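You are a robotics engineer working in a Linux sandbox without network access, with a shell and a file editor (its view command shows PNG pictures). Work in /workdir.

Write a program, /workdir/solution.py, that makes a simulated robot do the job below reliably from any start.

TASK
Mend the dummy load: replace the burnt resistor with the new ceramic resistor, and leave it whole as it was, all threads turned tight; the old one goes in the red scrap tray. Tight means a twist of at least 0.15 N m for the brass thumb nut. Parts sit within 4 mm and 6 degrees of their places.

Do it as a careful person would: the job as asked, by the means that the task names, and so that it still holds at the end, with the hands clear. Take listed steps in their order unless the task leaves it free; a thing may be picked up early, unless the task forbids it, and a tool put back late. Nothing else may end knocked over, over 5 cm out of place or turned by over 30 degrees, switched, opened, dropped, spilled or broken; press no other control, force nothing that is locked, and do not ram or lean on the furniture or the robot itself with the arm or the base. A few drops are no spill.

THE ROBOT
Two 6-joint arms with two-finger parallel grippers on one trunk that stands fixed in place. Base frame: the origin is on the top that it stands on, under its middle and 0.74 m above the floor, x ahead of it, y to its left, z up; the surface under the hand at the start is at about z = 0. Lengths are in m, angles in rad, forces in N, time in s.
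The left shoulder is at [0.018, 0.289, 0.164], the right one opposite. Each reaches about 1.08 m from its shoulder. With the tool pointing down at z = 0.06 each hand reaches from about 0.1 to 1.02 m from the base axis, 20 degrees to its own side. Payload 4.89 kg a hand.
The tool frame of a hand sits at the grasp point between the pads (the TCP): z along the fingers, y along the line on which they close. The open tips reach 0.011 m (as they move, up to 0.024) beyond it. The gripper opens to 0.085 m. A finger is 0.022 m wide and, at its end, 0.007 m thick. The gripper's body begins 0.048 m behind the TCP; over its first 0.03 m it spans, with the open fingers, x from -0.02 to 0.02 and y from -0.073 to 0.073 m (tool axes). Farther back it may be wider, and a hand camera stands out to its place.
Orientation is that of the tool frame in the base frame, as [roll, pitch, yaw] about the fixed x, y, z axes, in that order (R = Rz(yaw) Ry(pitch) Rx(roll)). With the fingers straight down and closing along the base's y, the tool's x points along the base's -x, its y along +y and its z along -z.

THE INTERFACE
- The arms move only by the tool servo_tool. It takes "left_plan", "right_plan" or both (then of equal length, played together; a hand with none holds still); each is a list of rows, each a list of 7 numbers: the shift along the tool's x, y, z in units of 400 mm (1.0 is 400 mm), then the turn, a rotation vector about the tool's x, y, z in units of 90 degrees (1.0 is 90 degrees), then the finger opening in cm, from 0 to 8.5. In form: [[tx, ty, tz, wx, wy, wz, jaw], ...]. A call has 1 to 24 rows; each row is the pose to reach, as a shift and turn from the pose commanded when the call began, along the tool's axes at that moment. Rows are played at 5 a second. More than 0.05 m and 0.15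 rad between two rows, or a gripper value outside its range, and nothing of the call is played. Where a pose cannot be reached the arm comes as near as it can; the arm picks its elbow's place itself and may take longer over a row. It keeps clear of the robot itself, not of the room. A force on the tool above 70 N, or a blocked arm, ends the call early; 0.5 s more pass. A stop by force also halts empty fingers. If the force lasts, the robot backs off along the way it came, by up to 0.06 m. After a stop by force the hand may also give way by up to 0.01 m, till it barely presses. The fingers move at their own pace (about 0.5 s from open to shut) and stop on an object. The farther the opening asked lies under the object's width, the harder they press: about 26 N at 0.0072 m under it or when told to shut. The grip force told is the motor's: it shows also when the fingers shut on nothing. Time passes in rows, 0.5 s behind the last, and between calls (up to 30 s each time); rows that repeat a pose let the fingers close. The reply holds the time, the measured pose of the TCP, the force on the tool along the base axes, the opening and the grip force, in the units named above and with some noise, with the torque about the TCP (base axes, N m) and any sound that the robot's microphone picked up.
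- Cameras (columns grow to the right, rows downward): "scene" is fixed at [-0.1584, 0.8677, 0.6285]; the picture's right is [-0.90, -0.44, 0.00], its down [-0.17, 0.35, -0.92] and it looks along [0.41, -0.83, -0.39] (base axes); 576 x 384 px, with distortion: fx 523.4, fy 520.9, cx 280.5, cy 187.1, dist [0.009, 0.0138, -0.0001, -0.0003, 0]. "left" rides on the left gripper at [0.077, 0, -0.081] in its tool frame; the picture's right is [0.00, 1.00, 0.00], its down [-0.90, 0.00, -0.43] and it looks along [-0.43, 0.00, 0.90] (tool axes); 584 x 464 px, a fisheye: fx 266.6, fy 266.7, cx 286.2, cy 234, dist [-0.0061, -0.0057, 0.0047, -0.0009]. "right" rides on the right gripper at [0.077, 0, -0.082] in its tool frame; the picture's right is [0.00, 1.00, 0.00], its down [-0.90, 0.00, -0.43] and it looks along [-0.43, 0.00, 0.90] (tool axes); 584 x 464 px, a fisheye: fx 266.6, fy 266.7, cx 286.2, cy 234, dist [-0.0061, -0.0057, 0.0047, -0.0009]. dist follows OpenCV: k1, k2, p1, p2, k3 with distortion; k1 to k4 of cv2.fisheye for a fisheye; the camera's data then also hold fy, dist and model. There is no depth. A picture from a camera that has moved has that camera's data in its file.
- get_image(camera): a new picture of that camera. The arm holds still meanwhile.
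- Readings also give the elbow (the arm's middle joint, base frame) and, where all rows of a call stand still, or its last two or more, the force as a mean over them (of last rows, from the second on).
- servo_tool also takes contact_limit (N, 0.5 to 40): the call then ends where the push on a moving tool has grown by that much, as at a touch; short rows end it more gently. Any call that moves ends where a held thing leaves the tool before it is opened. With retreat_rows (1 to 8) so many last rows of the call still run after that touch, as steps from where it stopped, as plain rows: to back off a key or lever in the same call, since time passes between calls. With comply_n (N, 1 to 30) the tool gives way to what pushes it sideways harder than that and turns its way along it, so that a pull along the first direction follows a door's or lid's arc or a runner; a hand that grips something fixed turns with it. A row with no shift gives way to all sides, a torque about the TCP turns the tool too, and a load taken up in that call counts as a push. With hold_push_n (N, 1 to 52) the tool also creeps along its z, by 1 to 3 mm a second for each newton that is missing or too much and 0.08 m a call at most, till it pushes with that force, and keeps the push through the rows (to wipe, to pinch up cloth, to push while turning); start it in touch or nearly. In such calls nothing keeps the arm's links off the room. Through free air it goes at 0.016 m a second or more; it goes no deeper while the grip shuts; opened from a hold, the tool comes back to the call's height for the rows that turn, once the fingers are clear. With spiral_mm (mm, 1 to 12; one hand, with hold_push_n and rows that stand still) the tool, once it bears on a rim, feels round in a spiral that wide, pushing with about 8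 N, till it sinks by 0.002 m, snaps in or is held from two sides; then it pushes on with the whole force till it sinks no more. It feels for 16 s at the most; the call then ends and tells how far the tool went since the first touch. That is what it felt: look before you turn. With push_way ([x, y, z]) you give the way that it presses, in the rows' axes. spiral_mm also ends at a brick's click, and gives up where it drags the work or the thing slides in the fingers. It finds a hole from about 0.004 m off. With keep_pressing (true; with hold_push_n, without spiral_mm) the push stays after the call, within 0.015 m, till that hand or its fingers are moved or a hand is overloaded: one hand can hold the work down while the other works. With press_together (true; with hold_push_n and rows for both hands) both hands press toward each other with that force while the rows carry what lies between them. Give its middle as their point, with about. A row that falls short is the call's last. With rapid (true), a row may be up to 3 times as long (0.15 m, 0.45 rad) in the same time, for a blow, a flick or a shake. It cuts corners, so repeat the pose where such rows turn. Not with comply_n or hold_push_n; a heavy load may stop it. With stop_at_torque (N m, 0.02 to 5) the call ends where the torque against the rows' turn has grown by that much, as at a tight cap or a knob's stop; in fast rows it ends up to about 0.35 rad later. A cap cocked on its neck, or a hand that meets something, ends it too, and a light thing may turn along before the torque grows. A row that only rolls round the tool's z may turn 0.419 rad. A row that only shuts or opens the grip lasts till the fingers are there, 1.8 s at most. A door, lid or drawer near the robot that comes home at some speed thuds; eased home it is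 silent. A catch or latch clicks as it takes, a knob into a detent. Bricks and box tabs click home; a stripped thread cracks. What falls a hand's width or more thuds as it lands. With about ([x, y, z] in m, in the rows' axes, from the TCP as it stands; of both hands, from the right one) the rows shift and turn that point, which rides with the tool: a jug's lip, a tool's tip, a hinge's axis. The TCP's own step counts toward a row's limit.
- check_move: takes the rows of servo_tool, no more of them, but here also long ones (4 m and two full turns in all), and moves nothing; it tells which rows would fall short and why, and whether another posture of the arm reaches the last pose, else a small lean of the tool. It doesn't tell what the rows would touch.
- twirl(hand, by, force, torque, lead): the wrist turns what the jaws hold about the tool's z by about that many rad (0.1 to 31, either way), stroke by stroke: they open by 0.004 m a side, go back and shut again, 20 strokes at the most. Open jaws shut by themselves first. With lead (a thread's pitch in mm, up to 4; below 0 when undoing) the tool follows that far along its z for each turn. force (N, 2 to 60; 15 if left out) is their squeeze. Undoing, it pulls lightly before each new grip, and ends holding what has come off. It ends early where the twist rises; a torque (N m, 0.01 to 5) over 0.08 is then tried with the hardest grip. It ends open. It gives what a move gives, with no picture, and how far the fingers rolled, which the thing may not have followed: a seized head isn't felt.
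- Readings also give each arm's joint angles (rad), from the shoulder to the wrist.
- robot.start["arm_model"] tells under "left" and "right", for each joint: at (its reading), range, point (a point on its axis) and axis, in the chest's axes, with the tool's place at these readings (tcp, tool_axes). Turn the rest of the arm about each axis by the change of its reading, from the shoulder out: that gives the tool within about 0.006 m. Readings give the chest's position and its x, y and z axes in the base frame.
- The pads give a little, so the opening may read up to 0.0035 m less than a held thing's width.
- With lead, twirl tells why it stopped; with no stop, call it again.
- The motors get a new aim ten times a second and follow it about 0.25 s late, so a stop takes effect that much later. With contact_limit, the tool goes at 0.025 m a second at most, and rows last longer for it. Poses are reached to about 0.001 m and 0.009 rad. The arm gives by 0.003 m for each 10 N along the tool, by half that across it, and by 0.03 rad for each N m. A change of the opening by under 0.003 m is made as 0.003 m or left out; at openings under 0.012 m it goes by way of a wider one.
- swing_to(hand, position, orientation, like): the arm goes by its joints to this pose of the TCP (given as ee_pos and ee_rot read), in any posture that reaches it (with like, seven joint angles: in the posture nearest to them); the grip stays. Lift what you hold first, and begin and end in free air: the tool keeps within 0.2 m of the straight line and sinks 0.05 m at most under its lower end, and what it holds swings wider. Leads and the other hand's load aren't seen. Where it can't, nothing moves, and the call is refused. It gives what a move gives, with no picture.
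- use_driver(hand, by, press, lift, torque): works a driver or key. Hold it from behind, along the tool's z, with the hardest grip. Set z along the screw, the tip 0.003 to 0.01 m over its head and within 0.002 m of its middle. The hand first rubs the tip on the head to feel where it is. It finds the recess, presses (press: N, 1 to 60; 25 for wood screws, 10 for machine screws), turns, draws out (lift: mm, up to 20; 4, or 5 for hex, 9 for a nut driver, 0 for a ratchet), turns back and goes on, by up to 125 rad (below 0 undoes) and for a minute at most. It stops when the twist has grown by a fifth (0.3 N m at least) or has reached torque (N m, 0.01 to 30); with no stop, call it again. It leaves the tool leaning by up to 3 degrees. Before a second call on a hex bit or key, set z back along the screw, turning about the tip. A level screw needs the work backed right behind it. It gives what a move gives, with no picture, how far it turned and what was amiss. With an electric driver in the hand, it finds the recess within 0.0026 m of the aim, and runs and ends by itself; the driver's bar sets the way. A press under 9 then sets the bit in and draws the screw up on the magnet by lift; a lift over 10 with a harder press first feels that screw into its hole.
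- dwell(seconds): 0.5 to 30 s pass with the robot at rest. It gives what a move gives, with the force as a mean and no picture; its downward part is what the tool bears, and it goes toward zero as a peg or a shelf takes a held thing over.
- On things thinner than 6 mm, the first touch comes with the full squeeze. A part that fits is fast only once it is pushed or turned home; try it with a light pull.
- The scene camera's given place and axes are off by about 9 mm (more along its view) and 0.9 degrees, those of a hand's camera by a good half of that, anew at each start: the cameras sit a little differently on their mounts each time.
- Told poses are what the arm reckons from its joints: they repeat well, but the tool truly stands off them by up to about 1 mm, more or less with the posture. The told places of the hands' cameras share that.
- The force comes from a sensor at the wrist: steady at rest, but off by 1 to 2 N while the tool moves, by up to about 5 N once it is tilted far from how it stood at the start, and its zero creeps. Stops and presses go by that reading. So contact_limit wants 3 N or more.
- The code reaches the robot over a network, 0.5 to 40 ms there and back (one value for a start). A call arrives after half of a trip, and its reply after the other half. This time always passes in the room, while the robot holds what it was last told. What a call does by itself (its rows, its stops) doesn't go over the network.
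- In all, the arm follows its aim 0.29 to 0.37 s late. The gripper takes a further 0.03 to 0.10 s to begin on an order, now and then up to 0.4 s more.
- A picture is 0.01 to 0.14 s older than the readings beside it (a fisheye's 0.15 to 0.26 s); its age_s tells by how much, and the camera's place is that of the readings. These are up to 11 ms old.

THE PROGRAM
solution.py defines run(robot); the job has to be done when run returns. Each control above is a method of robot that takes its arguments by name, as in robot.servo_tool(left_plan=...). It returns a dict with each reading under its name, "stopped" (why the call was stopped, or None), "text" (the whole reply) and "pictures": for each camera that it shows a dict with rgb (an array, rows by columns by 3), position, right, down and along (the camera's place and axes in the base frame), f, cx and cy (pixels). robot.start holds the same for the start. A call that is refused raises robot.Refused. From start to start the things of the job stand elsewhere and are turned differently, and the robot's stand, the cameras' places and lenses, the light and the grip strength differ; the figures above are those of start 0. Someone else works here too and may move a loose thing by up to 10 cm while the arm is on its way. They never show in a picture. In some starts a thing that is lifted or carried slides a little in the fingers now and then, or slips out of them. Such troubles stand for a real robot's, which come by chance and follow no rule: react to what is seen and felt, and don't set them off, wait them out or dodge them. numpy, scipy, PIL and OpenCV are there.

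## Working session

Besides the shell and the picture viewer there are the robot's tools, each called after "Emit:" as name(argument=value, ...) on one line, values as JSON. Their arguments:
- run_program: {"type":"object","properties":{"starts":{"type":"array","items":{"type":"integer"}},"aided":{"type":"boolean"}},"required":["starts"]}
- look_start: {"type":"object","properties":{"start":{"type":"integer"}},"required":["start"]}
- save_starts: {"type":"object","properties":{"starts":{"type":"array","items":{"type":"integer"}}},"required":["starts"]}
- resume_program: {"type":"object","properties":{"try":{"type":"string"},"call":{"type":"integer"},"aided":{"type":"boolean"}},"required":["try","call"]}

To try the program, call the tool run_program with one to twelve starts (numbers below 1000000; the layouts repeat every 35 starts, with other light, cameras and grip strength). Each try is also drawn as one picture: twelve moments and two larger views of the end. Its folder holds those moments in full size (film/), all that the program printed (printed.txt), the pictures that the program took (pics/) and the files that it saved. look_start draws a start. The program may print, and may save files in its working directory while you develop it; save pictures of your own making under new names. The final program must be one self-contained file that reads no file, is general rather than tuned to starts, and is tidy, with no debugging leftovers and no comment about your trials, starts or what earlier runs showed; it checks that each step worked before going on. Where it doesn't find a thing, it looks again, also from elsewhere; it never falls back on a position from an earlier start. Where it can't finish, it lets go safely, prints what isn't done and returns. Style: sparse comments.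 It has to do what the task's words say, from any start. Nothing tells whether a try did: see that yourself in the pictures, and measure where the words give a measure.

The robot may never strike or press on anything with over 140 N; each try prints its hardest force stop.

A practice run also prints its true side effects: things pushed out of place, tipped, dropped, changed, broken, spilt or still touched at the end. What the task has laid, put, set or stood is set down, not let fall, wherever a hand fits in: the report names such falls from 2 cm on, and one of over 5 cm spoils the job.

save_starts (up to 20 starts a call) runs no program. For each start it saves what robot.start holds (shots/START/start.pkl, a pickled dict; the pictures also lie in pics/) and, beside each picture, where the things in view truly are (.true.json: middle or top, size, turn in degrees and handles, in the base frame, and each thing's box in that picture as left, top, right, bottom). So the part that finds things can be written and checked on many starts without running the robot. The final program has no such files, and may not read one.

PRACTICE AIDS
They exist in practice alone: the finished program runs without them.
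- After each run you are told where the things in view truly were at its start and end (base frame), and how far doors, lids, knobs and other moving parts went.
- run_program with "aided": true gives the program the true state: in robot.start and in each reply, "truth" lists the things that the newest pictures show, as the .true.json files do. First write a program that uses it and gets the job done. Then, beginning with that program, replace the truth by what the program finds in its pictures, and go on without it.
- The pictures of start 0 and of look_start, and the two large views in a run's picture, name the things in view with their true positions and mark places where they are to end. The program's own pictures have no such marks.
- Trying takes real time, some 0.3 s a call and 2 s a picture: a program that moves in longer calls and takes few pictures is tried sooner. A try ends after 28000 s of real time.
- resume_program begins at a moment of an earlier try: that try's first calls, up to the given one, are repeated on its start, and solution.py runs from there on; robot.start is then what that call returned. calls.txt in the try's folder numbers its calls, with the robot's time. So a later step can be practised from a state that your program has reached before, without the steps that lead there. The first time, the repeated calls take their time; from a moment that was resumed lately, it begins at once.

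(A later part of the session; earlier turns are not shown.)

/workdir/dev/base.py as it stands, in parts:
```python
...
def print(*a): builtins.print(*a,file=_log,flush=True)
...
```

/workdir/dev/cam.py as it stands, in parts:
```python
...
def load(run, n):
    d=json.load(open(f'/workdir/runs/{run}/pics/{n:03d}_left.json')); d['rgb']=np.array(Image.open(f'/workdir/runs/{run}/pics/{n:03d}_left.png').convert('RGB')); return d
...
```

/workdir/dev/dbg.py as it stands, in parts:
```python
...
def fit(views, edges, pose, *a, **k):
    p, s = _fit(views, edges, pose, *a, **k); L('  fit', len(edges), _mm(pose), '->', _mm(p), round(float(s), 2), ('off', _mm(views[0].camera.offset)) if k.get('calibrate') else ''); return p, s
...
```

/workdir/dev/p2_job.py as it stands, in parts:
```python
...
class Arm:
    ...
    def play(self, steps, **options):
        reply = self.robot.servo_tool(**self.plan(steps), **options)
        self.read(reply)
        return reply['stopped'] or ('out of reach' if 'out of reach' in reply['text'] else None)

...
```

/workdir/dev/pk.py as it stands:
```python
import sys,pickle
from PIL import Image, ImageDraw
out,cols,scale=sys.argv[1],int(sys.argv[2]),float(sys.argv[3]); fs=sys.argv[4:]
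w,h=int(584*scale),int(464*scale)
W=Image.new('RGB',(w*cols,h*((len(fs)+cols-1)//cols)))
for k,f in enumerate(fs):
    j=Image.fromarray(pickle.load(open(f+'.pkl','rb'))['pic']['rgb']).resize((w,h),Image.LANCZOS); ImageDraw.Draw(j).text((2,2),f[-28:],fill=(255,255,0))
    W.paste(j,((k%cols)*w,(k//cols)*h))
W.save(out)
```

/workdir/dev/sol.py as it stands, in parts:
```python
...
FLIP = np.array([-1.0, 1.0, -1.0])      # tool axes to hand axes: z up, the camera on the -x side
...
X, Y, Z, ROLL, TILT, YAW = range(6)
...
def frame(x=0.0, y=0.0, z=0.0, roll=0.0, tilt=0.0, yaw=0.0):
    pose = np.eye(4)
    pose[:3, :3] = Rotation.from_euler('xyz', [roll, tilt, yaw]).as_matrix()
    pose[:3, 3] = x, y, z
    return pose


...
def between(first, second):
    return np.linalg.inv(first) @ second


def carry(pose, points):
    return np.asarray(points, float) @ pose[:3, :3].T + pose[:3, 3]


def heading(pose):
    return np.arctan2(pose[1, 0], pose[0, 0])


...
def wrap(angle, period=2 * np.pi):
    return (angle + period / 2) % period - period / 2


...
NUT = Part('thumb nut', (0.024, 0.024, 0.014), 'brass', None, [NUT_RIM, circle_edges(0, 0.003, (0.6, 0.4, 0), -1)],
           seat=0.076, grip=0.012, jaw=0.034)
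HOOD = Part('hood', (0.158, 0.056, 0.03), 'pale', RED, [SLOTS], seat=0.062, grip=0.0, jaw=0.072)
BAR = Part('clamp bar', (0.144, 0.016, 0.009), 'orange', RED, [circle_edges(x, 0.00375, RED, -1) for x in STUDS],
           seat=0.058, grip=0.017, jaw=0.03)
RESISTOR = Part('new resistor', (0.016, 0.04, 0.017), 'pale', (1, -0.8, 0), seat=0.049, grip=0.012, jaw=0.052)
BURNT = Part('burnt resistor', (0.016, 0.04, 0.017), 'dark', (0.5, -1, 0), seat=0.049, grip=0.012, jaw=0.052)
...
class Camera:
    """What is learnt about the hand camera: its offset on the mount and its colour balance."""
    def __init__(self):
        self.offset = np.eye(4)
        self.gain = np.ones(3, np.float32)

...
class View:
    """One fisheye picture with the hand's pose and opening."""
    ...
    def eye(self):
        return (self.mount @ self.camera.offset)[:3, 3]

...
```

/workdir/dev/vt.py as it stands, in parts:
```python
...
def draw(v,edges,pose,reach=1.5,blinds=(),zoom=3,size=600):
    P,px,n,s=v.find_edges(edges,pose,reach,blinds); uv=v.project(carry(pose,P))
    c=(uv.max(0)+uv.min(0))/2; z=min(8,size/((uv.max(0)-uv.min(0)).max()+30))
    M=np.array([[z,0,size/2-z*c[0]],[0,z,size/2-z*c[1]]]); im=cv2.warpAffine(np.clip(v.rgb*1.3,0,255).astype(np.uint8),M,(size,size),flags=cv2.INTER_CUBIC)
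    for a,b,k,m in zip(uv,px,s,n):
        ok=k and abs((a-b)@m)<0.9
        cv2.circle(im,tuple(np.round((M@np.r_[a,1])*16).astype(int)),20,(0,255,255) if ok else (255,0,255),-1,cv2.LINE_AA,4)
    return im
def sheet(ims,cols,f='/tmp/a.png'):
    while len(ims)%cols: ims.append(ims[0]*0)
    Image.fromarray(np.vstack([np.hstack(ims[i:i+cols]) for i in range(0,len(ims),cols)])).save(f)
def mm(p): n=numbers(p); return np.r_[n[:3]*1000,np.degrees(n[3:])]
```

```bash
cd /workdir && cat > dev/lg.py <<'E'
import sys,re
# lg.py run from to : compact log view
f,a,b=sys.argv[1],int(sys.argv[2]),int(sys.argv[3]); on=False
for l in open(f'/workdir/runs/{f}/log.txt'):
    m=re.match(r'  \. (\d+) ',l)
    if m: on=a<=int(m.group(1))<=b
    if not on or l.startswith('PIC'): continue
    l=l.strip().replace('servo_tool','s').replace("dwell  {'seconds': 0.5}",'w').replace("'contact_limit'",'cl').replace("'stop_at_torque'",'st').replace(',','')
    l=re.sub(r'\[-?3\.1\d* -?0\.0\d* (\S+)\]',r'\1',l); l=re.sub(r'stopped in row (\d+) \(right hand\)',r'STOP\1',l); l=re.sub(r' +',' ',l)
    print(l[:170])
E
python dev/lg.py 020_start0 386 430; grep -c 'NOTE twist' runs/020_start0/log.txt; grep 'NOTE twist' runs/020_start0/log.txt | cut -d' ' -f3,4 | tr '\n' '|' | cut -c1-1500
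```

```text
. 386 t=634 s 2 [328.2 -36.3 100.1] 0.407 F [-1.4 1.2 0.5] M [0.04 -0.04 -0.01] op 0.0248 25.5 j7 -2.878
. 387 t=635 w [328.2 -36.3 100.1] 0.407 F [-1.8 1.2 0.9] M [0.08 -0.09 -0.02] op 0.0248 25.7 j7 -2.878
. 388 t=639 s 15 {st: 0.06} [328.4 -36.2 99.2] 0.932 F [-1.4 -0.2 -0.4] M [0.02 -0.17 0.0] op 0.0248 26.2 j7 2.88
. 389 t=640 w [328.4 -36.2 99.2] 0.931 F [-1.5 -0.2 -0.3] M [0.05 -0.2 -0.03] op 0.0248 26.1 j7 2.88
NOTE twist 5.49 -0.010 -0.020 t=640 call=389
. 390 t=642 s 2 [328.4 -36.2 99.2] 0.931 F [-1.2 -0.1 -0.4] M [0.04 -0.16 -0.02] op 0.0336 0.1 j7 2.88
. 391 t=645 s 15 [328.3 -36. 98.8] 0.407 F [-0.8 0.1 -0.1] M [0.01 -0.09 -0.03] op 0.0336 0.0 j7 -2.878
. 392 t=646 s 1 [328.4 -36.1 98.9] 0.405 F [-0.5 0.0 -0.2] M [0.02 -0.06 -0.03] op 0.0336 0.1 j7 -2.876
. 393 t=647 s 2 [328.3 -36.1 99. ] 0.405 F [-0.9 0.1 0.3] M [-0.07 -0.07 -0.01] op 0.0244 25.7 j7 -2.876
. 394 t=648 w [328.3 -36.1 99. ] 0.407 F [-1.0 -0.2 0.4] M [-0.06 -0.05 -0.01] op 0.0244 25.5 j7 -2.876
. 395 t=651 s 15 {st: 0.06} [328.1 -36.2 98.4] -3.103 F [-0.3 0.5 -0.2] M [0.03 -0.1 -0.12] op 0.024 25.9 j7 0.634 STOP11: the torque grew by the amount asked; the comman
. 396 t=652 w [328. -36.3 98.5] -3.072 F [-0.5 -0.4 0.3] M [0.11 -0.11 -0.08] op 0.024 25.5 j7 0.6
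NOTE twist 6.05 -0.070 -0.010 t=652 call=396
. 397 t=653 s 6 {st: 0.06} [328. -36.4 98.4] -3.087 F [-0.5 0.2 0.0] M [0.0 -0.02 -0.14] op 0.0236 25.7 j7 0.616 STOP2: the torque grew by the amount asked; the commanded
. 398 t=654 w [328. -36.5 98.4] -3.075 F [-0.7 -0.9 0.3] M [0.01 -0.09 -0.05] op 0.0236 25.8 j7 0.604
NOTE twist 6.05 -0.040 -0.010 t=654 call=398
. 399 t=655 s 6 {st: 0.06} [328. -36.5 98.4] -3.096 F [0.2 1.1 0.0] M [-0.1 0.01 -0.15] op 0.0236 26.0 j7 0.625 STOP2: the torque grew by the amount asked; the commanded 
. 400 t=656 w [328. -36.6 98.5] -3.082 F [-0.7 -0.2 1.5] M [-0.03 -0.05 -0.07] op 0.0236 26.0 j7 0.609
NOTE twist 6.05 -0.060 -0.010 t=656 call=400
. 401 t=656 s 6 {st: 0.06} [328. -36.7 98.4] 3.113 F [-0.4 0.2 0.0] M [0.05 -0.06 -0.12] op 0.0236 25.9 j7 0.696 STOP2: the torque grew by the amount asked; the commanded
. 402 t=658 w [327.9 -36.7 98.5] -3.109 F [0.0 0.1 -0.3] M [0.02 -0.08 -0.06] op 0.0236 25.4 j7 0.635
NOTE twist 6.07 -0.050 -0.010 t=658 call=402
. 403 t=658 s 6 {st: 0.06} [327.8 -36.8 98.5] 3.13 F [-0.6 0.0 0.6] M [-0.05 -0.04 -0.17] op 0.0236 25.5 j7 0.681 STOP2: the torque grew by the amount asked; the commande
. 404 t=659 w [327.8 -36.8 98.6] -3.112 F [-0.6 0.0 -0.2] M [-0.01 -0.1 -0.1] op 0.0236 25.3 j7 0.641
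NOTE twist 6.07 -0.090 -0.010 t=659 call=404
. 405 t=660 s 6 {st: 0.06} [327.8 -36.9 98.5] 3.124 F [-1.2 0.0 0.3] M [-0.03 -0.15 -0.14] op 0.0236 25.7 j7 0.686 STOP2: the torque grew by the amount asked; the command
. 406 t=661 w [327.8 -37. 98.6] -3.119 F [-1.1 0.2 0.2] M [-0.03 -0.08 -0.07] op 0.0236 26.3 j7 0.646
NOTE twist 6.08 -0.060 -0.010 t=661 call=406
. 407 t=662 s 6 {st: 0.06} [327.8 -37. 98.5] 3.12 F [0.0 -0.1 0.1] M [-0.01 -0.01 -0.16] op 0.0236 26.0 j7 0.689 STOP2: the torque grew by the amount asked; the commanded
. 408 t=663 w [327.8 -37. 98.6] -3.126 F [-1.1 -0.1 0.3] M [0.05 -0.1 -0.09] op 0.0236 25.9 j7 0.653
NOTE twist 6.09 -0.080 -0.010 t=663 call=408
. 409 t=664 s 6 {st: 0.06} [327.7 -37.1 98.5] 3.11 F [-1.0 0.1 -0.1] M [0.05 -0.14 -0.17] op 0.0236 25.3 j7 0.7 STOP2: the torque grew by the amount asked; the commanded 
. 410 t=665 w [327.8 -37.1 98.6] -3.133 F [-0.5 0.9 -0.2] M [-0.11 -0.06 -0.01] op 0.0236 25.7 j7 0.66
NOTE twist 6.10 0.000 -0.010 t=665 call=410
. 411 t=666 s 6 {st: 0.06} [327.7 -37.2 98.5] 3.137 F [0.0 -1.2 -0.1] M [0.15 -0.06 -0.19] op 0.0236 25.8 j7 0.674 STOP2: the torque grew by the amount asked; the command
. 412 t=666 w [327.7 -37.2 98.6] -3.14 F [-0.2 -0.5 0.0] M [0.12 -0.02 -0.1] op 0.0236 26.0 j7 0.667
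NOTE twist 6.10 -0.090 -0.010 t=666 call=412
. 413 t=667 s 6 {st: 0.06} [327.7 -37.3 98.5] 3.087 F [-0.9 0.5 -0.4] M [-0.04 -0.05 -0.15] op 0.0236 25.7 j7 0.721 STOP2: the torque grew by the amount asked; the comman
. 414 t=668 w [327.8 -37.3 98.6] 3.131 F [-0.9 -0.7 0.9] M [-0.01 -0.14 -0.06] op 0.0236 25.3 j7 0.677
NOTE twist 6.11 -0.050 -0.010 t=668 call=414
. 415 t=669 s 6 {st: 0.06} [327.8 -37.3 98.5] 3.086 F [-1.9 0.2 0.7] M [-0.1 -0.19 -0.19] op 0.0236 25.3 j7 0.723 STOP2: the torque grew by the amount asked; the commande
. 416 t=670 w [327.8 -37.4 98.6] 3.126 F [-1.2 -1.1 0.0] M [0.13 -0.11 -0.08] op 0.0236 25.8 j7 0.682
NOTE twist 6.11 -0.070 -0.010 t=670 call=416
. 417 t=671 s 6 {st: 0.06} [327.9 -37.7 98.3] 3.082 F [-0.3 -0.1 0.6] M [-0.07 -0.02 -0.17] op 0.0236 25.5 j7 0.724 STOP2: the torque grew by the amount asked; the comman
. 418 t=672 w [327.9 -37.7 98.6] 3.119 F [0.1 -0.1 -0.1] M [-0.05 -0.08 -0.12] op 0.0236 26.0 j7 0.688
NOTE twist 6.12 -0.110 -0.010 t=672 call=418
. 419 t=673 s 6 {st: 0.06} [328.2 -38. 98. ] 3.072 F [0.9 -0.8 -0.4] M [0.07 -0.18 -0.2] op 0.024 25.2 j7 0.737 STOP2: the torque grew by the amount asked; the commanded 
. 420 t=674 w [328.2 -38.1 98.5] 3.109 F [0.5 -1.5 0.1] M [0.0 -0.17 -0.1] op 0.024 25.6 j7 0.698
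NOTE twist 6.13 -0.090 -0.010 t=674 call=420
. 421 t=674 s 6 {st: 0.06} [328. -38.1 98.5] 3.061 F [-0.7 -0.3 0.0] M [0.01 -0.1 -0.2] op 0.0236 25.8 j7 0.747 STOP2: the torque grew by the amount asked; the commanded 
. 422 t=676 w [328. -38.2 98.5] 3.1 F [-1.6 -1.1 0.6] M [0.08 -0.17 -0.09] op 0.0236 26.1 j7 0.707
NOTE twist 6.14 -0.080 -0.010 t=676 call=422
. 423 t=676 s 6 {st: 0.06} [328.2 -38.2 98.5] 3.053 F [0.0 0.5 -0.1] M [-0.08 -0.09 -0.25] op 0.024 26.0 j7 0.756 STOP2: the torque grew by the amount asked; the commande
. 424 t=677 w [328.2 -38.3 98.5] 3.091 F [0.6 -1.0 0.0] M [0.02 -0.1 -0.14] op 0.024 25.5 j7 0.717
NOTE twist 6.14 -0.130 -0.010 t=677 call=424
. 425 t=678 s 6 {st: 0.06} [328.1 -38.3 98.5] 3.044 F [0.2 -0.4 0.3] M [0.11 -0.07 -0.25] op 0.0236 25.3 j7 0.764 STOP2: the torque grew by the amount asked; the commande
. 426 t=679 w [328.1 -38.4 98.5] 3.079 F [-0.2 0.4 0.0] M [-0.09 -0.16 -0.1] op 0.0236 26.1 j7 0.73
NOTE twist 6.15 -0.090 -0.010 t=679 call=426
. 427 t=680 s 6 {st: 0.06} [328.2 -38.4 98.5] 3.039 F [0.5 1.0 0.0] M [-0.07 -0.13 -0.24] op 0.024 26.1 j7 0.768 STOP2: the torque grew by the amount asked; the commanded
. 428 t=681 w [328.2 -38.4 98.5] 3.072 F [1.2 1.3 0.3] M [0.0 -0.07 -0.13] op 0.024 25.9 j7 0.735
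NOTE twist 6.16 -0.120 -0.010 t=681 call=428
. 429 t=682 s 6 {st: 0.06} [328.1 -38.4 98.5] 3.039 F [-0.8 0.3 -0.1] M [-0.01 -0.1 -0.26] op 0.0236 26.2 j7 0.77 STOP2: the torque grew by the amount asked; the commande
. 430 t=683 w [328.1 -38.5 98.5] 3.065 F [-1.0 -0.3 0.3] M [0.11 -0.04 -0.14] op 0.0236 25.6 j7 0.742
NOTE twist 6.16 -0.130 -0.010 t=683 call=430
140
0.90 0.070|0.93 0.030|1.82 0.020|2.74 0.010|3.65 -0.010|4.57 0.000|5.49 -0.010|6.05 -0.070|6.05 -0.040|6.05 -0.060|6.07 -0.050|6.07 -0.090|6.08 -0.060|6.09 -0.080|6.10 0.000|6.10 -0.090|6.11 -0.050|6.11 -0.070|6.12 -0.110|6.13 -0.090|6.14 -0.080|6.14 -0.130|6.15 -0.090|6.16 -0.120|6.16 -0.130|6.17 -0.140|6.17 -0.110|6.17 -0.150|6.18 -0.120|6.18 -0.130|6.19 -0.150|6.19 -0.160|6.20 -0.140|6.20 -0.090|6.20 -0.150|6.21 -0.150|6.22 -0.150|6.22 -0.100|6.23 -0.170|6.24 -0.200|6.25 -0.140|6.25 -0.130|6.26 -0.080|6.26 -0.150|6.26 -0.140|6.26 -0.060|6.26 -0.120|6.27 -0.110|6.27 -0.050|6.27 -0.040|6.27 -0.050|6.27 -0.020|6.27 -0.010|6.27 -0.060|6.27 -0.020|6.28 -0.090|6.28 0.020|6.28 -0.020|6.28 0.030|6.28 -0.030|6.28 0.060|6.31 0.120|6.33 0.120|6.35 -0.080|6.35 -0.110|6.36 -0.130|6.37 -0.170|6.37 -0.130|6.38 -0.140|6.38 -0.150|6.39 -0.210|6.39 -0.150|6.40 -0.140|6.40 -0.020|6.41 -0.060|6.41 -0.060|6.42 -0.070|6.42 -0.060|6.43 -0.050|6.43 -0.070|6.43 -0.060|6.44 -0.060|6.44 -0.040|6.44 -0.070|6.45 -0.090|6.45 -0.060|6.46 -0.080|6.46 -0.070|6.46 -0.080|6.47 -0.140|6.49 -0.180|6.49 -0.170|6.50 -0.220|6.51 -0.070|6.51 -0.060|6.52 -0.070|6.52 -0.040|6.53 -0.080|6.53 -0.060|6.54 -0.080|6.56 -0.090|6.56 -0.060|6.56 -0.080|6.57 -0.070|6.57 -0.070|6.57 -0.080|6.57 -0.080|6.58 -0.080|6.58 -0.100|6.58 -0.050|6.59 -0.070|6.59 -0.080|6.59 -0.060|6.60 -0.080|6.60 -0.070|6.60 -0.080|6.61 -0.060|6.61 -0.090|6.61 -0.070|6.62 -0.080|6.62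 -0.070|6.62 0.010|6.62 -0.070|6.63 -0.080|6.63 -0.090|6.64 -0.060|
```

```bash
cd /workdir && grep -h -m1 'torque grew' runs/020_start0/log.txt | cut -c170-; for s in 0 1 14 21 30 31 33; do echo "== $s"; grep -E 'NOTE (down|early|resync|STEP|lights|grasp)|EXC' runs/020_start$s/log.txt | sed -E 's/NOTE //; s/ t=([0-9]+) call=([0-9]+)/ @\2/; s/ +/ /g; s/np.float32//g; s/(down \[[^ ]* ?[^ ]+ [^ ]+ [^ ]+)/\1/' | awk '/^STEP/{printf "\n%s %s %s:",$2,$4,$NF; next} /^down/{sub(/ @.*/,""); printf " %s;",$0; next} /^grasp/{printf " g[%s%s]",$3,$4; next} {printf " %s;",$0}' | tail -n +5 | cut -c1-420; echo; done
```

```text
 in row 11 (right hand): the torque grew by the amount asked; the commanded pose is now the measured one
== 0
undoing second @84: g[[0.] down [-0.19 -0.05 -0.29 2.59 0. -0.05] F [-0.6 -0.7 2.2];
taking hood @141: g[[0.20.] down [-0.13 -0.26 0. 1.59 0. -3.05] F [-0.1 -0.4 1.3];
taking clamp @163: g[[0.2] down [-0.26 -0.03 -0.2 3.59 1.98 -1.42] F [-0.3 -1.4 0.1];
scrapping burnt @185: lights [(45.66211), (142.5427), (117.31781)] @189 ; g[[0.3] down [-0.23 -0.81 -0.1 -1.59 -2. 4.27] F [-0.4 -0.9 0.8];
fitting new @205: g[[0.1] down [-0.09 -0.32 -0.1 -0.41 -0. -3.54] F [-0.8 -0.4 1.2];
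putting clamp @227: g[[-0.1] down [ 0.28 0.53 -0.1 0.59 -1. 0.63] F [-1. -0.5 0.5];
putting hood @254: g[[0.5] down [-0.01 -0.07 5. -0.41 -8. -2.29] F [-0.6 -0.5 0.2]; down [-0.21 -0.37 5.5 -3.59 -0. -0.29] F [-0.2 -0.5 -0.1]; down [ 0.09 -0.27 4.8 -1.59 -2. -0.29] F [-1. 0. 1.2]; down [ 0.29 -0.17 5.2 -1.59 -2. -2.29] F [-1.2 -0.4 1. ]; down [-0.71 0.03 4.8 -1.59 -4. -0.29] F [2.4 1.3 2.5]; down [ 0.09 0.83 5.4 3.59 -0. -0.29] F [-0.5 -0.3 0.1]; down [-0.11 -0.77 4.7 -1.59 -2. 3.71] F [-1.4 -0.2 2.
fitting first @319: g[[0.5] down [ 0.28 0.26 -0. -1.59 0.01 -7.29] F [-0.6 -0.2 -0.1];

== 1
undoing second @85: g[[-0.] down [-0.13 -0.49 0.3 -0.59 4. 3.91] F [-0.5 0.5 1.7];
taking hood @148: g[[0.4] down [ 0.04 -0.68 -0.1 2.59 -0.01 5.91] F [0.1 0.6 0.1];
taking clamp @170: g[[-0.] down [-0.58 -0.61 1. 3.59 -2. -0.38] F [0.6 0.3 1.2];
scrapping burnt @192: lights [(41.96425), (139.26025), (123.1158)] @196 ; g[[0.3] down [-0.05 -0.36 0. 1.59 3.01 0.02] F [0.3 0.5 1.3];
fitting new @212: g[[0.] down [ 0.44 -0.45 4.3 1.59 4. 0.73] F [ 1.7 0.7 -0.2]; down [ 0.14 -0.25 3.8 -5.59 4. 0.73] F [0.1 0.4 1.2]; down [ 0.24 -0.45 3.9 1.59 4. 0.73] F [1. 1. 0.2]; down [ 0.84 -0.15 3.9 -3.59 -3. 0.73] F [-0.2 0.6 1.4]; down [-0.16 0.65 7.5 0.41 6. -0.27] F [1.9 0.8 1.4]; down [ 0.04 0.05 4.1 0.41 6. -0.27] F [ 0.7 -0.4 0.9]; down [ 0.24 -0.35 3.9 0.41 4. -0.27] F [ 0.5 0.6 -0.4]; down [ 0.04 -0.
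putting clamp @264: g[[0.4] down [ 0.33 -0.03 0. 0.59 -0. 0.46] F [-0.1 0. 0.6];
putting hood @286: g[[0.2] down [ 0.2 0.43 0.6 -1.59 -0. 2.79] F [0.4 0. 0.9];
fitting first @325: g[[-0.4] down [-0.69 -0.04 -0.7 -1.59 0. 3.79] F [0.3 0.9 0.9];
fitting second @549: resync [ 23.3 48.39 -0.7 -0.59 10. -380.79] @552 ; g[[-0.1] down [ 0.29 0.36 5.4 -6.59 1. -1.21] F [ 0.3 -0.1 1.7]; down [-0.21 -0.14 5.1 3.59 1. -1.21] F [0.1 0.8 1.2]; down [ 0.09 0.16 4.9 2.59 1. -1.21] F [0.1 0.1 0.6]; down [ 0.99 -0.04 4.8 2.59 -1. -1.21] F [-0.1 0.5 0.9]; down [-1.11 0.36 6.1 1.59 1. -1.21] F [0.1 0.3 1.2]; down [-0.11 0.56 6.1 1.59 1. -1.21] F [-0.2 0.9 1.4]; down [-0.21 -

== 14
undoing second @84: g[[0.] down [-0.07 0.01 2.53 -0.41 4. 4.42] F [ 0.4 -0.4 1.5];
taking hood @143: g[[-0.0.] down [ 0.22 0.57 -0. 1.59 -0. 2.42] F [ 0.2 -0.7 1.9];
taking clamp @165: g[[-0.1] down [ 0.28 0.13 0.1 -1.59 -0. 1.11] F [0.7 0.3 0.7];
scrapping burnt @187: lights [(43.698486), (150.88893), (146.3822)] @191 ; g[[-0.1] down [ 0.53 0.51 2.3 -1.59 -2. 3.01] F [ 1.3 -0.3 2.6];
fitting new @207: g[[0.4] down [ 0.62 0.43 -0.2 -4.19 2. -0.91] F [0.6 0.1 1.7]; g[[-0.1] down [ 0.19 0.24 -0.2 1.59 -0. -2.57] F [1.2 0.5 1.7];
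putting clamp @253: g[[0.] down [ 0.49 0.16 -0.1 -0.41 0.01 -1.59] F [0.4 0. 2. ];
putting hood @280: resync [-2.55 -0.22 -1.03 7.59 -2. 2.29] @325 ; resync [ -1.42 -0.39 2.67 -1.59 -10. -0.59] @330 ; EXC Failure the hood was not found;

== 21
undoing second @85: g[[-0.] down [ 0.07 0.12 -0.07 3.59 2. 4.19] F [0.2 0.7 0.2];
taking hood @141: g[[-0.50.] down [ 0.11 0.65 -0.1 3.59 -4.01 -1.81] F [0.3 0. 1.4];
taking clamp @163: g[[-0.1] down [ 0.16 0.25 0.9 -3.59 0. 1.59] F [ 0.6 -0.2 0. ];
scrapping burnt @185: lights [(38.165443), (135.68858), (113.21378)] @189 ; g[[0.] down [ 0.32 -0. 1.1 1.59 0. 1.73] F [ 0.4 -0.3 1. ];
fitting new @205: g[[-0.1] down [ 0.25 0.69 0. -1.59 -0. 0.59] F [0.5 0.2 0.2];
putting clamp @226: g[[-0.5] down [-0.45 0.39 -0.2 -0.41 0. -3.91] F [0.3 0.9 0.5];
putting hood @256: g[[-0.20.] down [-0.26 0.72 16.8 -3.59 -3.98 -4.65] F [ 0.3 0.4 -1.6]; down [ 0.04 0.02 0. 0.41 -1.98 -4.65] F [ 0.2 -0.4 1.6];
fitting first @299: g[[-0.1] down [0.13 0.09 8.4 0.59 0. 4.35] F [-0.2 0.4 -0.8]; down [ 0.13 -0.01 8.4 0.59 0. 4.35] F [-0.1 -0.2 0.4]; down [0.23 0.19 8.7 0.59 0. 4.35] F [ 0.1 0. -0.2]; down [ 0.63 -0.31 8.5 1.59 0. 4.35] F [0. 0.1 0.5]; down [-0.27 0.59 8.2 0.41 0. 4.35] F [-0.3 -0.1 -0.2]; down [0.43 0.99 9. 1.59 0. 4.35] F [ 0.3 -0.2 -0.4]; down [-0.27 -0.31 -0. 1.59 0. 4.35] F [ 0.2 0.6 -2.5];
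fitting second @601: resync [ 19.48 56.17 -1.93 -3.59 19. -407.35] @604 ; g[[0.2] down [ 0.45 0.56 -4.8 3.59 5.01 -5.65] F [-0.2 0.5 -0.7]; EXC Setback the thumb nut was not between the fingers;

== 30
undoing second @86: g[[0.] down [-0.03 0.34 -0.65 1.59 0. 4.22] F [ 0.1 -0.7 2.2];
taking hood @143: g[[-0.10.] down [-0.49 0.35 -0.3 1.59 -0. -2.78] F [ 0.4 -0.1 0.2];
taking clamp @166: g[[-0.6] down [-0.36 0.01 0.1 1.59 -1.02 -3.92] F [ 0. -0.3 1.7];
scrapping burnt @189: lights [(38.160976), (132.0616), (122.79865)] @193 ; g[[0.1] down [-0.48 0.08 0.1 0.41 4.01 3.95] F [ 0.7 -0.3 0.9];
fitting new @209: g[[-0.2] down [ 0.13 0.47 4.1 0.41 -2. 1.18] F [-0.4 -0.1 1.3]; down [-0.07 0.17 4.5 1.59 -2. 1.18] F [0.3 0.9 1.7]; down [ 0.03 0.27 4.2 0.41 -2. 1.18] F [-0.1 0.7 1.4]; down [ 0.63 -0.13 4.8 0.41 -2. 1.18] F [-0.6 -0.7 1.2]; down [-0.77 0.47 3.5 0.41 -2. 1.18] F [-0.5 0.7 0.7]; down [-0.27 1.17 3.9 1.59 -2. 1.18] F [-0.7 -0.1 1.4]; down [ 0.13 -0.63 5.4 0.41 -2. 1.18] F [ 0.2 -0.2 0.7]; down [-0.1
putting clamp @251: g[[0.4] down [-0.47 -0.01 0.2 0.41 -0. 1.54] F [ 0.2 -0.2 1.2];
putting hood @275: g[[-0.40.] down [-0.81 0.33 0.1 0.41 -0. 0.91] F [ 0.8 -0.2 2. ];
fitting first @298: g[[0.] down [-0.06 0.14 9.1 2.59 -0. 1.91] F [-0.9 -0.5 1.4]; down [-0.26 0.24 9.1 2.59 -0. 1.91] F [-1.3 -1.2 1.1]; down [-0.26 0.44 8.9 2.59 -0. 1.91] F [-0.7 0.2 1.2]; down [ 0.94 0.04 9.8 2.59 -0. 1.91] F [ 0.2 -0.5 1.5]; down [-0.86 0.14 -0.3 3.59 -0. 1.91] F [ 0.1 -0.4 1.9];

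== 31
undoing second @82: g[[-0.] down [ 0.3 0.05 -0.52 1.59 0. 1.56] F [1.1 0.1 1.4];
taking hood @139: g[[-0.20.] down [ 0.41 0.28 -0.2 -1.59 -0.01 1.56] F [1.4 0.3 0.5];
taking clamp @207: g[[-0.1] down [ 0.35 -0.15 -0.1 0.59 -1. -2.33] F [ 1.2 -0.3 1.5];
scrapping burnt @301: lights [(45.455284), (131.86923), (101.67113)] @305 ; g[[0.1] down [ 0.02 0.44 -0.7 1.59 -0. 2.54] F [ 1. -0.5 1.8];
fitting new @322: EXC Failure there is no room for the fingers round the new resistor;

== 33
undoing second @84: g[[0.] down [-0.19 -0.45 2.45 -1.59 0. 0.28] F [ 0.2 -0.2 1.7];
taking hood @143: g[[0.3] EXC Setback stopped in row 6 (right hand): the held thing left the tool; the commanded pose is now the measured one;
```

```bash
cd /workdir && cat > dev/ih.py <<'E'
import sys,glob
from vt import *
NAMES={'thumb nut':('brass thumb nut',.007),'hood':('grey vented hood',.015),'clamp bar':('orange clamp bar',.0045),'new resistor':('ceramic resistor',.0085),'burnt resistor':('burnt resistor',.0085)}
def inhand(d):
    name,h=NAMES[d['held'][0]]; H=np.eye(4); H[:3,:3]=d['R']*FLIP; H[:3,3]=d['p']
    c=[o for o in d['truth'] or [] if o['name']==name and 'centre' in o]
    if not c: return None
    o=min(c,key=lambda o:np.linalg.norm(np.array(o['centre'])-d['p']))
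    return carry(np.linalg.inv(H),np.array(o['centre'])+[0,0,h])*1000, o['tilt'], np.degrees(wrap(np.radians(o['yaw'])-heading(H),np.pi/2))
if __name__=='__main__':
  for r in sys.argv[1:]:
    print('==',r); last=None
    for f in sorted(glob.glob(f'/workdir/runs/{r}/p*.pkl')):
        d=pickle.load(open(f,'rb'))
        if not d['held']: last=None; continue
        t=inhand(d); key=d['held'][0]
        if t is None: print(f[-7:-4],key,'unseen',end='; '); continue
        if last!=key: print(); print(key[:8],end=': '); t0=t[0]
        last=key
        print(f[-7:-4],(t[0]-t0).round(0) if t[0] is not t0 else t0.round(1),'%.0f'%t[1],end='; ')
    print()
E
cd dev; python ih.py 020_start{0,1,14,21,30,31,33}; python - <<'E'
import pickle
d=pickle.load(open('/workdir/runs/020_start0/p020.pkl','rb')); print([o for o in d['truth'] if 'hood' in o['name']])
E
```

```text
== 020_start0

thumb nu: 010 [ -0.1   0.2 -12.8] 0; 011 [ 0.  0. -1.] 0; 
thumb nu: 014 [  0.4  -0.1 -12.5] 0; 015 [-0. -0.  1.] 0; 
hood: 018 [ 1.3  0.2 -0.2] 0; 019 [-0. -0.  0.] 0; 
clamp ba: 022 [  1.5  -0.2 -16.7] 0; 023 [0. 1. 0.] 0; 
burnt re: 025 [  1.6   0.6 -12.1] 0; 026 [ 0. -1. -1.] 0; 027 [ 0. -0. -1.] 0; 
new resi: 029 [  1.7   0.1 -12.2] 0; 030 [-0.  0. -0.] 1; 031 [ 0.  0. -1.] 0; 
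clamp ba: 034 [  1.5  -0.1 -16.8] 0; 035 [-1.  1. -1.] 0; 
hood: 040 [ 1.7  0.8 -0.8] 0; 041 [-1. -1. -5.] 0; 
thumb nu: 043 [  1.5  -0.2 -12.3] 1; 044 [-1.  0.  0.] 1; 
== 020_start1

thumb nu: 010 [  0.5   0.3 -12.4] 0; 011 [-1. -1. -0.] 0; 
thumb nu: 014 [  0.3   0.5 -12.5] 0; 015 [-1. -0. -0.] 0; 
hood: 018 [ 1.   0.4 -0.3] 0; 019 [-0. -0. -0.] 0; 
clamp ba: 022 [  0.5   0.4 -17.2] 0; 023 [-1. -0. -1.] 0; 
burnt re: 025 [  0.9  -0.3 -12.2] 0; 026 [-0. -0. -1.] 1; 027 [-1.  0. -0.] 0; 
new resi: 029 [  0.1  -0.2 -11.7] 0; 030 [-0. -0. -5.] 0; 031 [-0.  0. -4.] 0; 
clamp ba: 034 [  0.6  -0.3 -16.8] 0; 035 [ 1.  0. -0.] 0; 
hood: 040 [ 0.1 -0.1 -0.6] 0; 041 [-0.  0. -1.] 0; 
thumb nu: 043 [  0.2   0.1 -11.7] 1; 044 [ 0. -0. -0.] 1; 
thumb nu: 047 [  1.   -0.3 -12.9] 1; 048 [-1. -0.  0.] 1; 
== 020_start14

thumb nu: 010 [ -0.5   0.2 -12. ] 0; 011 [ 0.  0. -0.] 0; 
thumb nu: 014 [ -0.7   0.  -12.6] 0; 015 [ 0. -1. -2.] 0; 
hood: 018 [ 0.7 -0.6 -0.7] 0; 019 [ 0.  1. -0.] 0; 
clamp ba: 022 [  1.4  -0.1 -17.1] 0; 023 [-1.  0. -0.] 0; 
burnt re: 025 [  1.8  -0.4 -12. ] 0; 026 [-0.  0. -1.] 0; 027 [-1.  1. -0.] 0; 
new resi: 030 [ -0.2   0.3 -12.5] 0; 031 [ 1. -0.  0.] 0; 
new resi: 033 [  1.1  -0.2 -12.3] 0; 034 [-1.  1. -0.] 0; 035 [-1. -0. -1.] 0; 
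clamp ba: 038 [  0.7   0.1 -17.4] 0; 039 [-0.  0. -0.] 0; 
== 020_start21

thumb nu: 010 [  1.   -0.1 -12. ] 0; 011 [-0.  0.  0.] 1; 
thumb nu: 014 [ -0.9   0.6 -12.2] 0; 015 [ 0. -1. -0.] 0; 
hood: 018 [ 0.1 -0.1 -0.4] 0; 019 [ 0.  0. -0.] 0; 
clamp ba: 022 [  0.5   0.1 -16.7] 0; 023 [ 1. -1. -2.] 0; 
burnt re: 025 [  0.8   0.  -12.2] 0; 026 [ 0. -0. -1.] 0; 027 [ 1.  0. -2.] 0; 
new resi: 029 [ -0.6  -0.1 -12.9] 0; 030 [ 0.  0. -1.] 0; 031 [-0. -0. -1.] 0; 
clamp ba: 034 [  0.5  -0.5 -17.6] 0; 035 [ 0.  0. -0.] 0; 
hood: 038 [ 0.1 -0.3 -0.8] 0; 039 [ 0. -0.  0.] 0; 
thumb nu: 041 [  0.7  -0.5 -12.5] 1; 042 [-0.  1. -0.] 1; 
thumb nu: 045 [  0.9  -0.1 -12.6] 2; 046 [ 1.  0. -0.] 2; 
== 020_start30

thumb nu: 010 [  0.4   0.1 -12.2] 0; 011 [0. 0. 0.] 0; 
thumb nu: 014 [  0.2  -0.6 -11.5] 0; 015 [ 0.  0. -0.] 0; 
hood: 018 [ 0.3 -0.2 -0.2] 0; 019 [-0.  1.  0.] 0; 
clamp ba: 022 [ -0.3  -0.4 -15.9] 0; 023 [-0.  1. -0.] 0; 
burnt re: 025 [  0.6  -0.4 -11.5] 0; 026 [-0.  0. -1.] 0; 027 [-0.  0. -0.] 0; 
new resi: 029 [ -0.3   0.  -11.3] 0; 030 [-0. -0. -0.] 0; 031 [-1. -0. -1.] 0; 
clamp ba: 034 [  1.1  -0.5 -16.5] 0; 035 [-0.  0. -0.] 0; 
hood: 038 [-0.2 -0.5  0.3] 0; 039 [0. 0. 0.] 0; 
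thumb nu: 041 [ -0.   -0.3 -11.7] 2; 042 [ 1. -0. -0.] 2; 
== 020_start31

thumb nu: 010 [ -0.5   1.  -12. ] 0; 011 [-0. -2. -0.] 0; 
thumb nu: 014 [ -0.3   0.2 -12.2] 0; 015 [-0. -1. -1.] 0; 
hood: 018 [-0.1 -0.3 -1.1] 0; 019 [ 0. -0.  1.] 0; 
clamp ba: 022 [ -0.6  -0.1 -17.3] 0; 023 [ 1. -1. -0.] 0; 
burnt re: 025 [  0.1  -0.4 -12.9] 0; 026 [ 0. -0. -0.] 0; 027 [ 1.  0. -0.] 0; 
== 020_start33

thumb nu: 010 [ -0.7  -0.1 -13.1] 0; 011 [ 1. -0.  0.] 0; 
thumb nu: 014 [ -1.   -0.8 -12.9] 0; 015 [ 1.  1. -3.] 0; 
hood: 018 [ 1.1 -0.4 -1.6] 0; 
[{'name': 'grey vented hood', 'centre': [0.329, 0.222, 0.025], 'size': [0.158, 0.056, 0.03], 'yaw': -90.0, 'tilt': 0, 'foot_top_z': [0.01, 0.04]}]
```

```bash
cd /workdir/runs && python ../dev/pk.py /tmp/a.png 3 1 020_start0/p041 020_start0/p044 020_start1/p030 020_start21/p023 020_start33/p015 020_start0/p045
```

```text
(no output)
```

View /tmp/a.png

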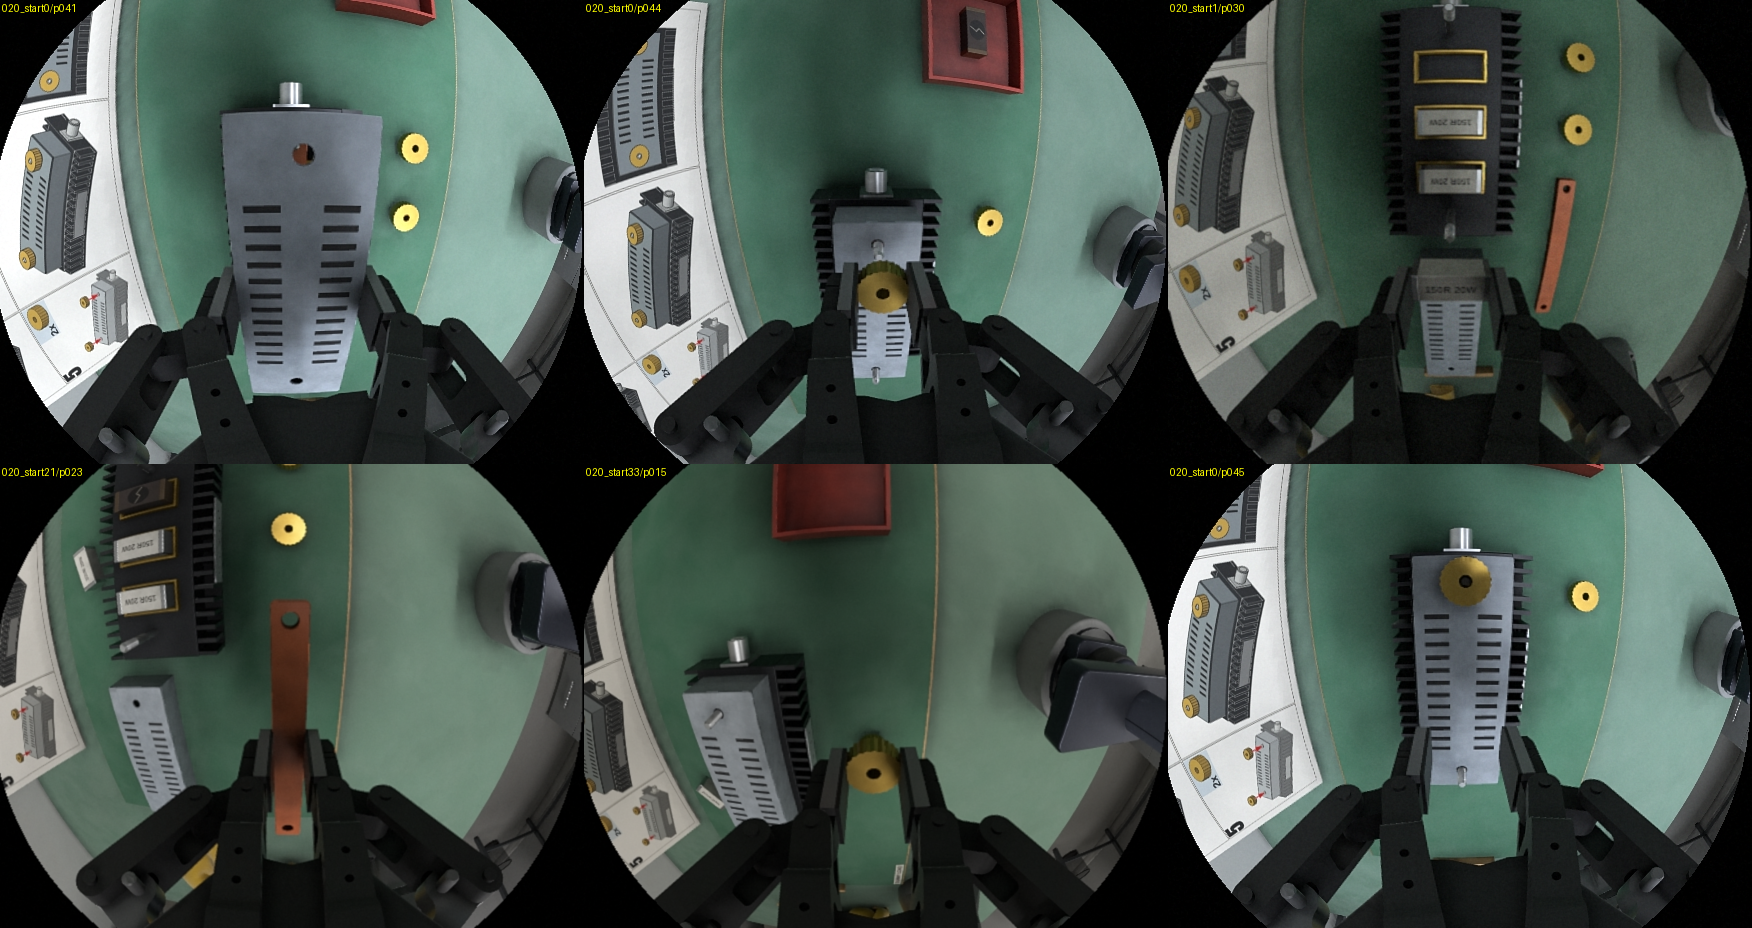

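```bash
cd /workdir/dev && cat >> vt.py <<'E'
def P(path):
    d=pickle.load(open('/workdir/runs/'+path+'.pkl','rb')); cam=Camera(); cam.offset=d['offset']; cam.gain=d['gain']
    H=np.eye(4); H[:3,:3]=d['R']*FLIP; H[:3,3]=d['p']
    v=View(d['pic'],cam,H,d['opening']); v.truth=d['truth']; v.d=d; return v
PARTS={p.name:p for p in (NUT,HOOD,BAR,RESISTOR,BURNT)}
E
cat > t4.py <<'E'
import sys,glob
from vt import *
from ih import inhand
ims=[]
for r in sys.argv[2:]:
    for f in sorted(glob.glob(f'/workdir/runs/{r}/p*.pkl')):
        v=P(f[14:-4]); d=v.d
        if not d['held'] or sys.argv[1] not in d['held'][0]: continue
        part=PARTS[d['held'][0]]; t=inhand(d)
        res=[fit([v],part.edges,v.hand@d['held'][1]@frame(z=-dz),(X,Y,Z,TILT,YAW) if part in (HOOD,BAR) else (X,Y,Z),(4,3,2,1.5)) for dz in (0,.004,.008)]
        pose,share=max(res,key=lambda r:r[1])
        print(f[18:-4],mm(d['held'][1])[:3],'fit',mm(between(v.hand,pose)).round(1),'%.2f'%share,[round(float(s),2) for _,s in res],'true',t and t[0].round(1))
        ims.append(draw(v,part.edges,pose,size=300))
sheet(ims[:24],6)
E
python t4.py hood 020_start{0,1,21,30}; python t4.py bar 020_start{0,21,14}; python t4.py nut 020_start{0,14,33,21}
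```

```text
start0/p018 [0.17 0.   0.09] fit [ 0.3  0.   0.   0.  -0.  -0.1] 0.67 [0.67, 0.2, 0.61] true [ 1.3  0.2 -0.2]
start0/p019 [0.17 0.   0.09] fit [ 0.4 -0.1  0.2  0.  -0.1 -0.1] 0.93 [0.93, 0.8, 0.38] true [ 0.8 -0.2  0. ]
start0/p040 [ 0.54  0.   -0.51] fit [ 0.7  0.3 -0.5  0.  -0.1 -0.1] 0.77 [0.77, 0.25, 0.7] true [ 1.7  0.8 -0.8]
start0/p041 [ 0.54  0.   -0.51] fit [ 0.6 -0.1 -5.8  0.   0.3 -0.1] 0.87 [0.31, 0.87, 0.87] true [ 1.1 -0.4 -6.2]
start1/p018 [ 0.4  0.  -0.1] fit [ 0.5  0.7  0.1  0.   0.  -0.1] 0.60 [0.6, 0.29, 0.6] true [ 1.   0.4 -0.3]
start1/p019 [ 0.4  0.  -0.1] fit [ 0.5  0.8 -0.3  0.  -0.2 -0.1] 0.89 [0.89, 0.89, 0.38] true [ 0.6  0.1 -0.8]
start1/p040 [ 0.17  0.   -0.4 ] fit [ 0.4  0.6 -0.8 -0.   0.  -0.1] 0.75 [0.75, 0.75, 0.7] true [ 0.1 -0.1 -0.6]
start1/p041 [ 0.17  0.   -0.4 ] fit [ 0.6  0.5 -1.1 -0.  -0.  -0.1] 0.84 [0.84, 0.84, 0.8] true [-0.1  0.3 -1.2]
start21/p018 [-0.46  0.    0.17] fit [-0.7 -0.3  0.3  0.   0.  -0. ] 0.60 [0.6, 0.6, 0.6] true [ 0.1 -0.1 -0.4]
start21/p019 [-0.46  0.    0.17] fit [-0.4 -0.2  0.   0.  -0.2 -0. ] 0.91 [0.91, 0.91, 0.79] true [ 0.3  0.2 -0.4]
start21/p038 [-0.22  0.   -0.23] fit [-0.2 -0.4 -0.4 -0.  -0.  -0.2] 0.70 [0.7, 0.7, 0.7] true [ 0.1 -0.3 -0.8]
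start21/p039 [-0.22  0.   -0.23] fit [-0.2 -0.3 -0.5  0.  -0.2 -0.3] 0.85 [0.85, 0.85, 0.81] true [ 0.3 -0.5 -0.6]
start30/p018 [-0.08  0.   -0.15] fit [-8.6 -0.5  0.4  0.   0.2  0.1] 0.62 [0.62, 0.29, 0.62] true [ 0.3 -0.2 -0.2]
start30/p019 [-0.08  0.   -0.15] fit [ 0.1 -0.4 -0.   0.  -0.3  0.2] 0.85 [0.85, 0.31, 0.76] true [0.2 0.3 0.1]
start30/p038 [-0.37  0.    0.35] fit [-0.3 -0.3  0.5  0.   0.1  0.1] 0.69 [0.69, 0.2, 0.68] true [-0.2 -0.5  0.3]
start30/p039 [-0.37  0.    0.35] fit [ 0.2 -0.2  0.2  0.  -0.1  0.1] 0.87 [0.87, 0.3, 0.82] true [ 0.1 -0.1  0.4]
start0/p022 [  0.15   0.   -16.91] fit [  0.3   0.3 -16.7   0.    1.2   0. ] 0.83 [0.83, 0.83, 0.83] true [  1.5  -0.2 -16.7]
start0/p023 [  0.15   0.   -16.91] fit [  0.7  -0.1 -19.8  -0.   -0.5  -0.1] 0.95 [0.95, 0.95, 0.95] true [  1.5   0.4 -16.4]
start0/p034 [ -0.05   0.   -16.91] fit [  0.4   0.3 -18.2   0.   -1.3  -0.2] 1.00 [0.99, 1.0, 0.99] true [  1.5  -0.1 -16.8]
start0/p035 [ -0.05   0.   -16.91] fit [  0.7   0.4 -19.5  -0.   -0.3  -0.1] 0.97 [0.97, 0.97, 0.97] true [  1.    0.5 -17.7]
start21/p022 [ -0.1    0.   -16.53] fit [ -0.4  -0.4 -15.3   0.   -0.6  -0.1] 0.85 [0.85, 0.85, 0.85] true [  0.5   0.1 -16.7]
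start21/p023 [ -0.1    0.   -16.53] fit [  0.6  -0.3 -21.5   0.   -0.2  -0.1] 0.93 [0.93, 0.93, 0.93] true [  1.2  -0.5 -18.5]
start21/p034 [ -0.46   0.   -17.53] fit [  0.4  -0.3 -22.7  -0.    0.6  -0. ] 0.91 [0.91, 0.91, 0.89] true [  0.5  -0.5 -17.6]
start21/p035 [ -0.46   0.   -17.53] fit [  0.1  -0.1 -20.5  -0.   -0.4   0. ] 0.90 [0.9, 0.9, 0.9] true [  1.   -0.3 -17.8]
start14/p022 [ -0.08   0.   -17.33] fit [ -0.    0.5 -16.8   0.    0.3   0. ] 0.82 [0.82, 0.81, 0.75] true [  1.4  -0.1 -17.1]
start14/p023 [ -0.08   0.   -17.33] fit [ -0.    0.5 -18.3  -0.   -0.7  -0.1] 0.96 [0.96, 0.96, 0.77] true [  0.8   0.2 -17.5]
start14/p038 [  0.02   0.   -17.73] fit [ -0.2   0.7 -18.6   0.   -1.   -0.2] 1.00 [1.0, 1.0, 0.79] true [  0.7   0.1 -17.4]
start14/p039 [  0.02   0.   -17.73] fit [ -0.3   0.8 -18.8   0.   -1.1  -0.2] 0.99 [0.99, 0.99, 0.8] true [  0.4   0.5 -17.6]
start0/p010 [  0.   0. -12.] fit [  0.8   0.4 -12.7  -0.    0.    0. ] 0.79 [0.79, 0.49, 0.37] true [ -0.1   0.2 -12.8]
start0/p011 [  0.   0. -12.] fit [ -0.8  -0.1 -13.   -0.    0.   -0. ] 0.91 [0.91, 0.91, 0.36] true [  0.3   0.3 -13.5]
start0/p014 [  0.   0. -12.] fit [  1.1   0.3 -12.    0.    0.   -0. ] 0.79 [0.79, 0.34, 0.34] true [  0.4  -0.1 -12.5]
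start0/p015 [  0.   0. -12.] fit [ -0.5   0.2 -12.3  -0.    0.    0. ] 0.96 [0.96, 0.96, 0.39] true [  0.1  -0.3 -12. ]
start0/p043 [  0.48   0.   -12.01] fit [  0.3  -0.1 -11.9   0.    0.   -0. ] 0.99 [0.99, 0.99, 0.32] true [  1.5  -0.2 -12.3]
start0/p044 [  0.48   0.   -12.01] fit [  0.3  -0.2 -12.2   0.    0.   -0. ] 1.00 [1.0, 1.0, 0.38] true [  0.9   0.  -12.1]
start14/p010 [  0.   0. -12.] fit [  0.2   0.7 -11.8   0.    0.   -0. ] 0.96 [0.94, 0.96, 0.39] true [ -0.5   0.2 -12. ]
start14/p011 [  0.   0. -12.] fit [ -1.8   0.3 -12.   -0.    0.    0. ] 0.96 [0.96, 0.94, 0.27] true [ -0.1   0.4 -12.4]
start14/p014 [  0.   0. -12.] fit [  0.    0.5 -12.3  -0.    0.   -0. ] 0.97 [0.97, 0.97, 0.34] true [ -0.7   0.  -12.6]
start14/p015 [  0.   0. -12.] fit [ -1.7   0.4 -14.4   0.    0.   -0. ] 0.97 [0.97, 0.97, 0.97] true [ -0.5  -0.6 -14.7]
start33/p010 [  0.   0. -12.] fit [  0.5  -0.1 -12.8  -0.    0.    0. ] 0.81 [0.81, 0.81, 0.36] true [ -0.7  -0.1 -13.1]
start33/p011 [  0.   0. -12.] fit [ -0.7  -0.5 -12.2  -0.    0.   -0. ] 0.94 [0.94, 0.94, 0.36] true [ -0.   -0.3 -12.8]
start33/p014 [  0.   0. -12.] fit [  0.7  -0.3 -12.7  -0.    0.    0. ] 0.82 [0.82, 0.82, 0.35] true [ -1.   -0.8 -12.9]
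start33/p015 [  0.   0. -12.] fit [ -0.5   0.2 -15.4  -0.    0.    0. ] 0.94 [0.94, 0.94, 0.94] true [ -0.4   0.2 -16. ]
start21/p010 [  0.   0. -12.] fit [  0.8   1.1 -11.2  -0.    0.    0. ] 0.84 [0.84, 0.34, 0.37] true [  1.   -0.1 -12. ]
start21/p011 [  0.   0. -12.] fit [  0.2  -0.6 -11.6   0.    0.    0. ] 1.00 [1.0, 1.0, 0.4] true [  0.8  -0.  -11.9]
start21/p014 [ -0.   0. -12.] fit [  0.1   1.  -12.9  -0.    0.    0. ] 0.82 [0.82, 0.82, 0.29] true [ -0.9   0.6 -12.2]
start21/p015 [ -0.   0. -12.] fit [ -1.5  -0.2 -12.5   0.    0.    0. ] 1.00 [1.0, 1.0, 1.0] true [ -0.8  -0.2 -12.3]
start21/p041 [ -0.08   0.   -11.93] fit [  0.1  -0.2 -12.1  -0.    0.1   0. ] 1.00 [1.0, 1.0, 0.34] true [  0.7  -0.5 -12.5]
start21/p042 [ -0.08   0.   -11.93] fit [  0.8  -0.1 -12.9  -0.    0.1   0. ] 1.00 [1.0, 1.0, 0.39] true [  0.5   0.4 -12.7]
start21/p045 [  0.18   0.   -12.03] fit [  0.6  -0.1 -12.1   0.    0.2   0. ] 1.00 [1.0, 1.0, 0.37] true [  0.9  -0.1 -12.6]
start21/p046 [  0.18   0.   -12.03] fit [  1.5   0.1 -13.   -0.    0.2   0. ] 0.89 [0.89, 0.89, 0.36] true [  1.6  -0.  -12.6]
```

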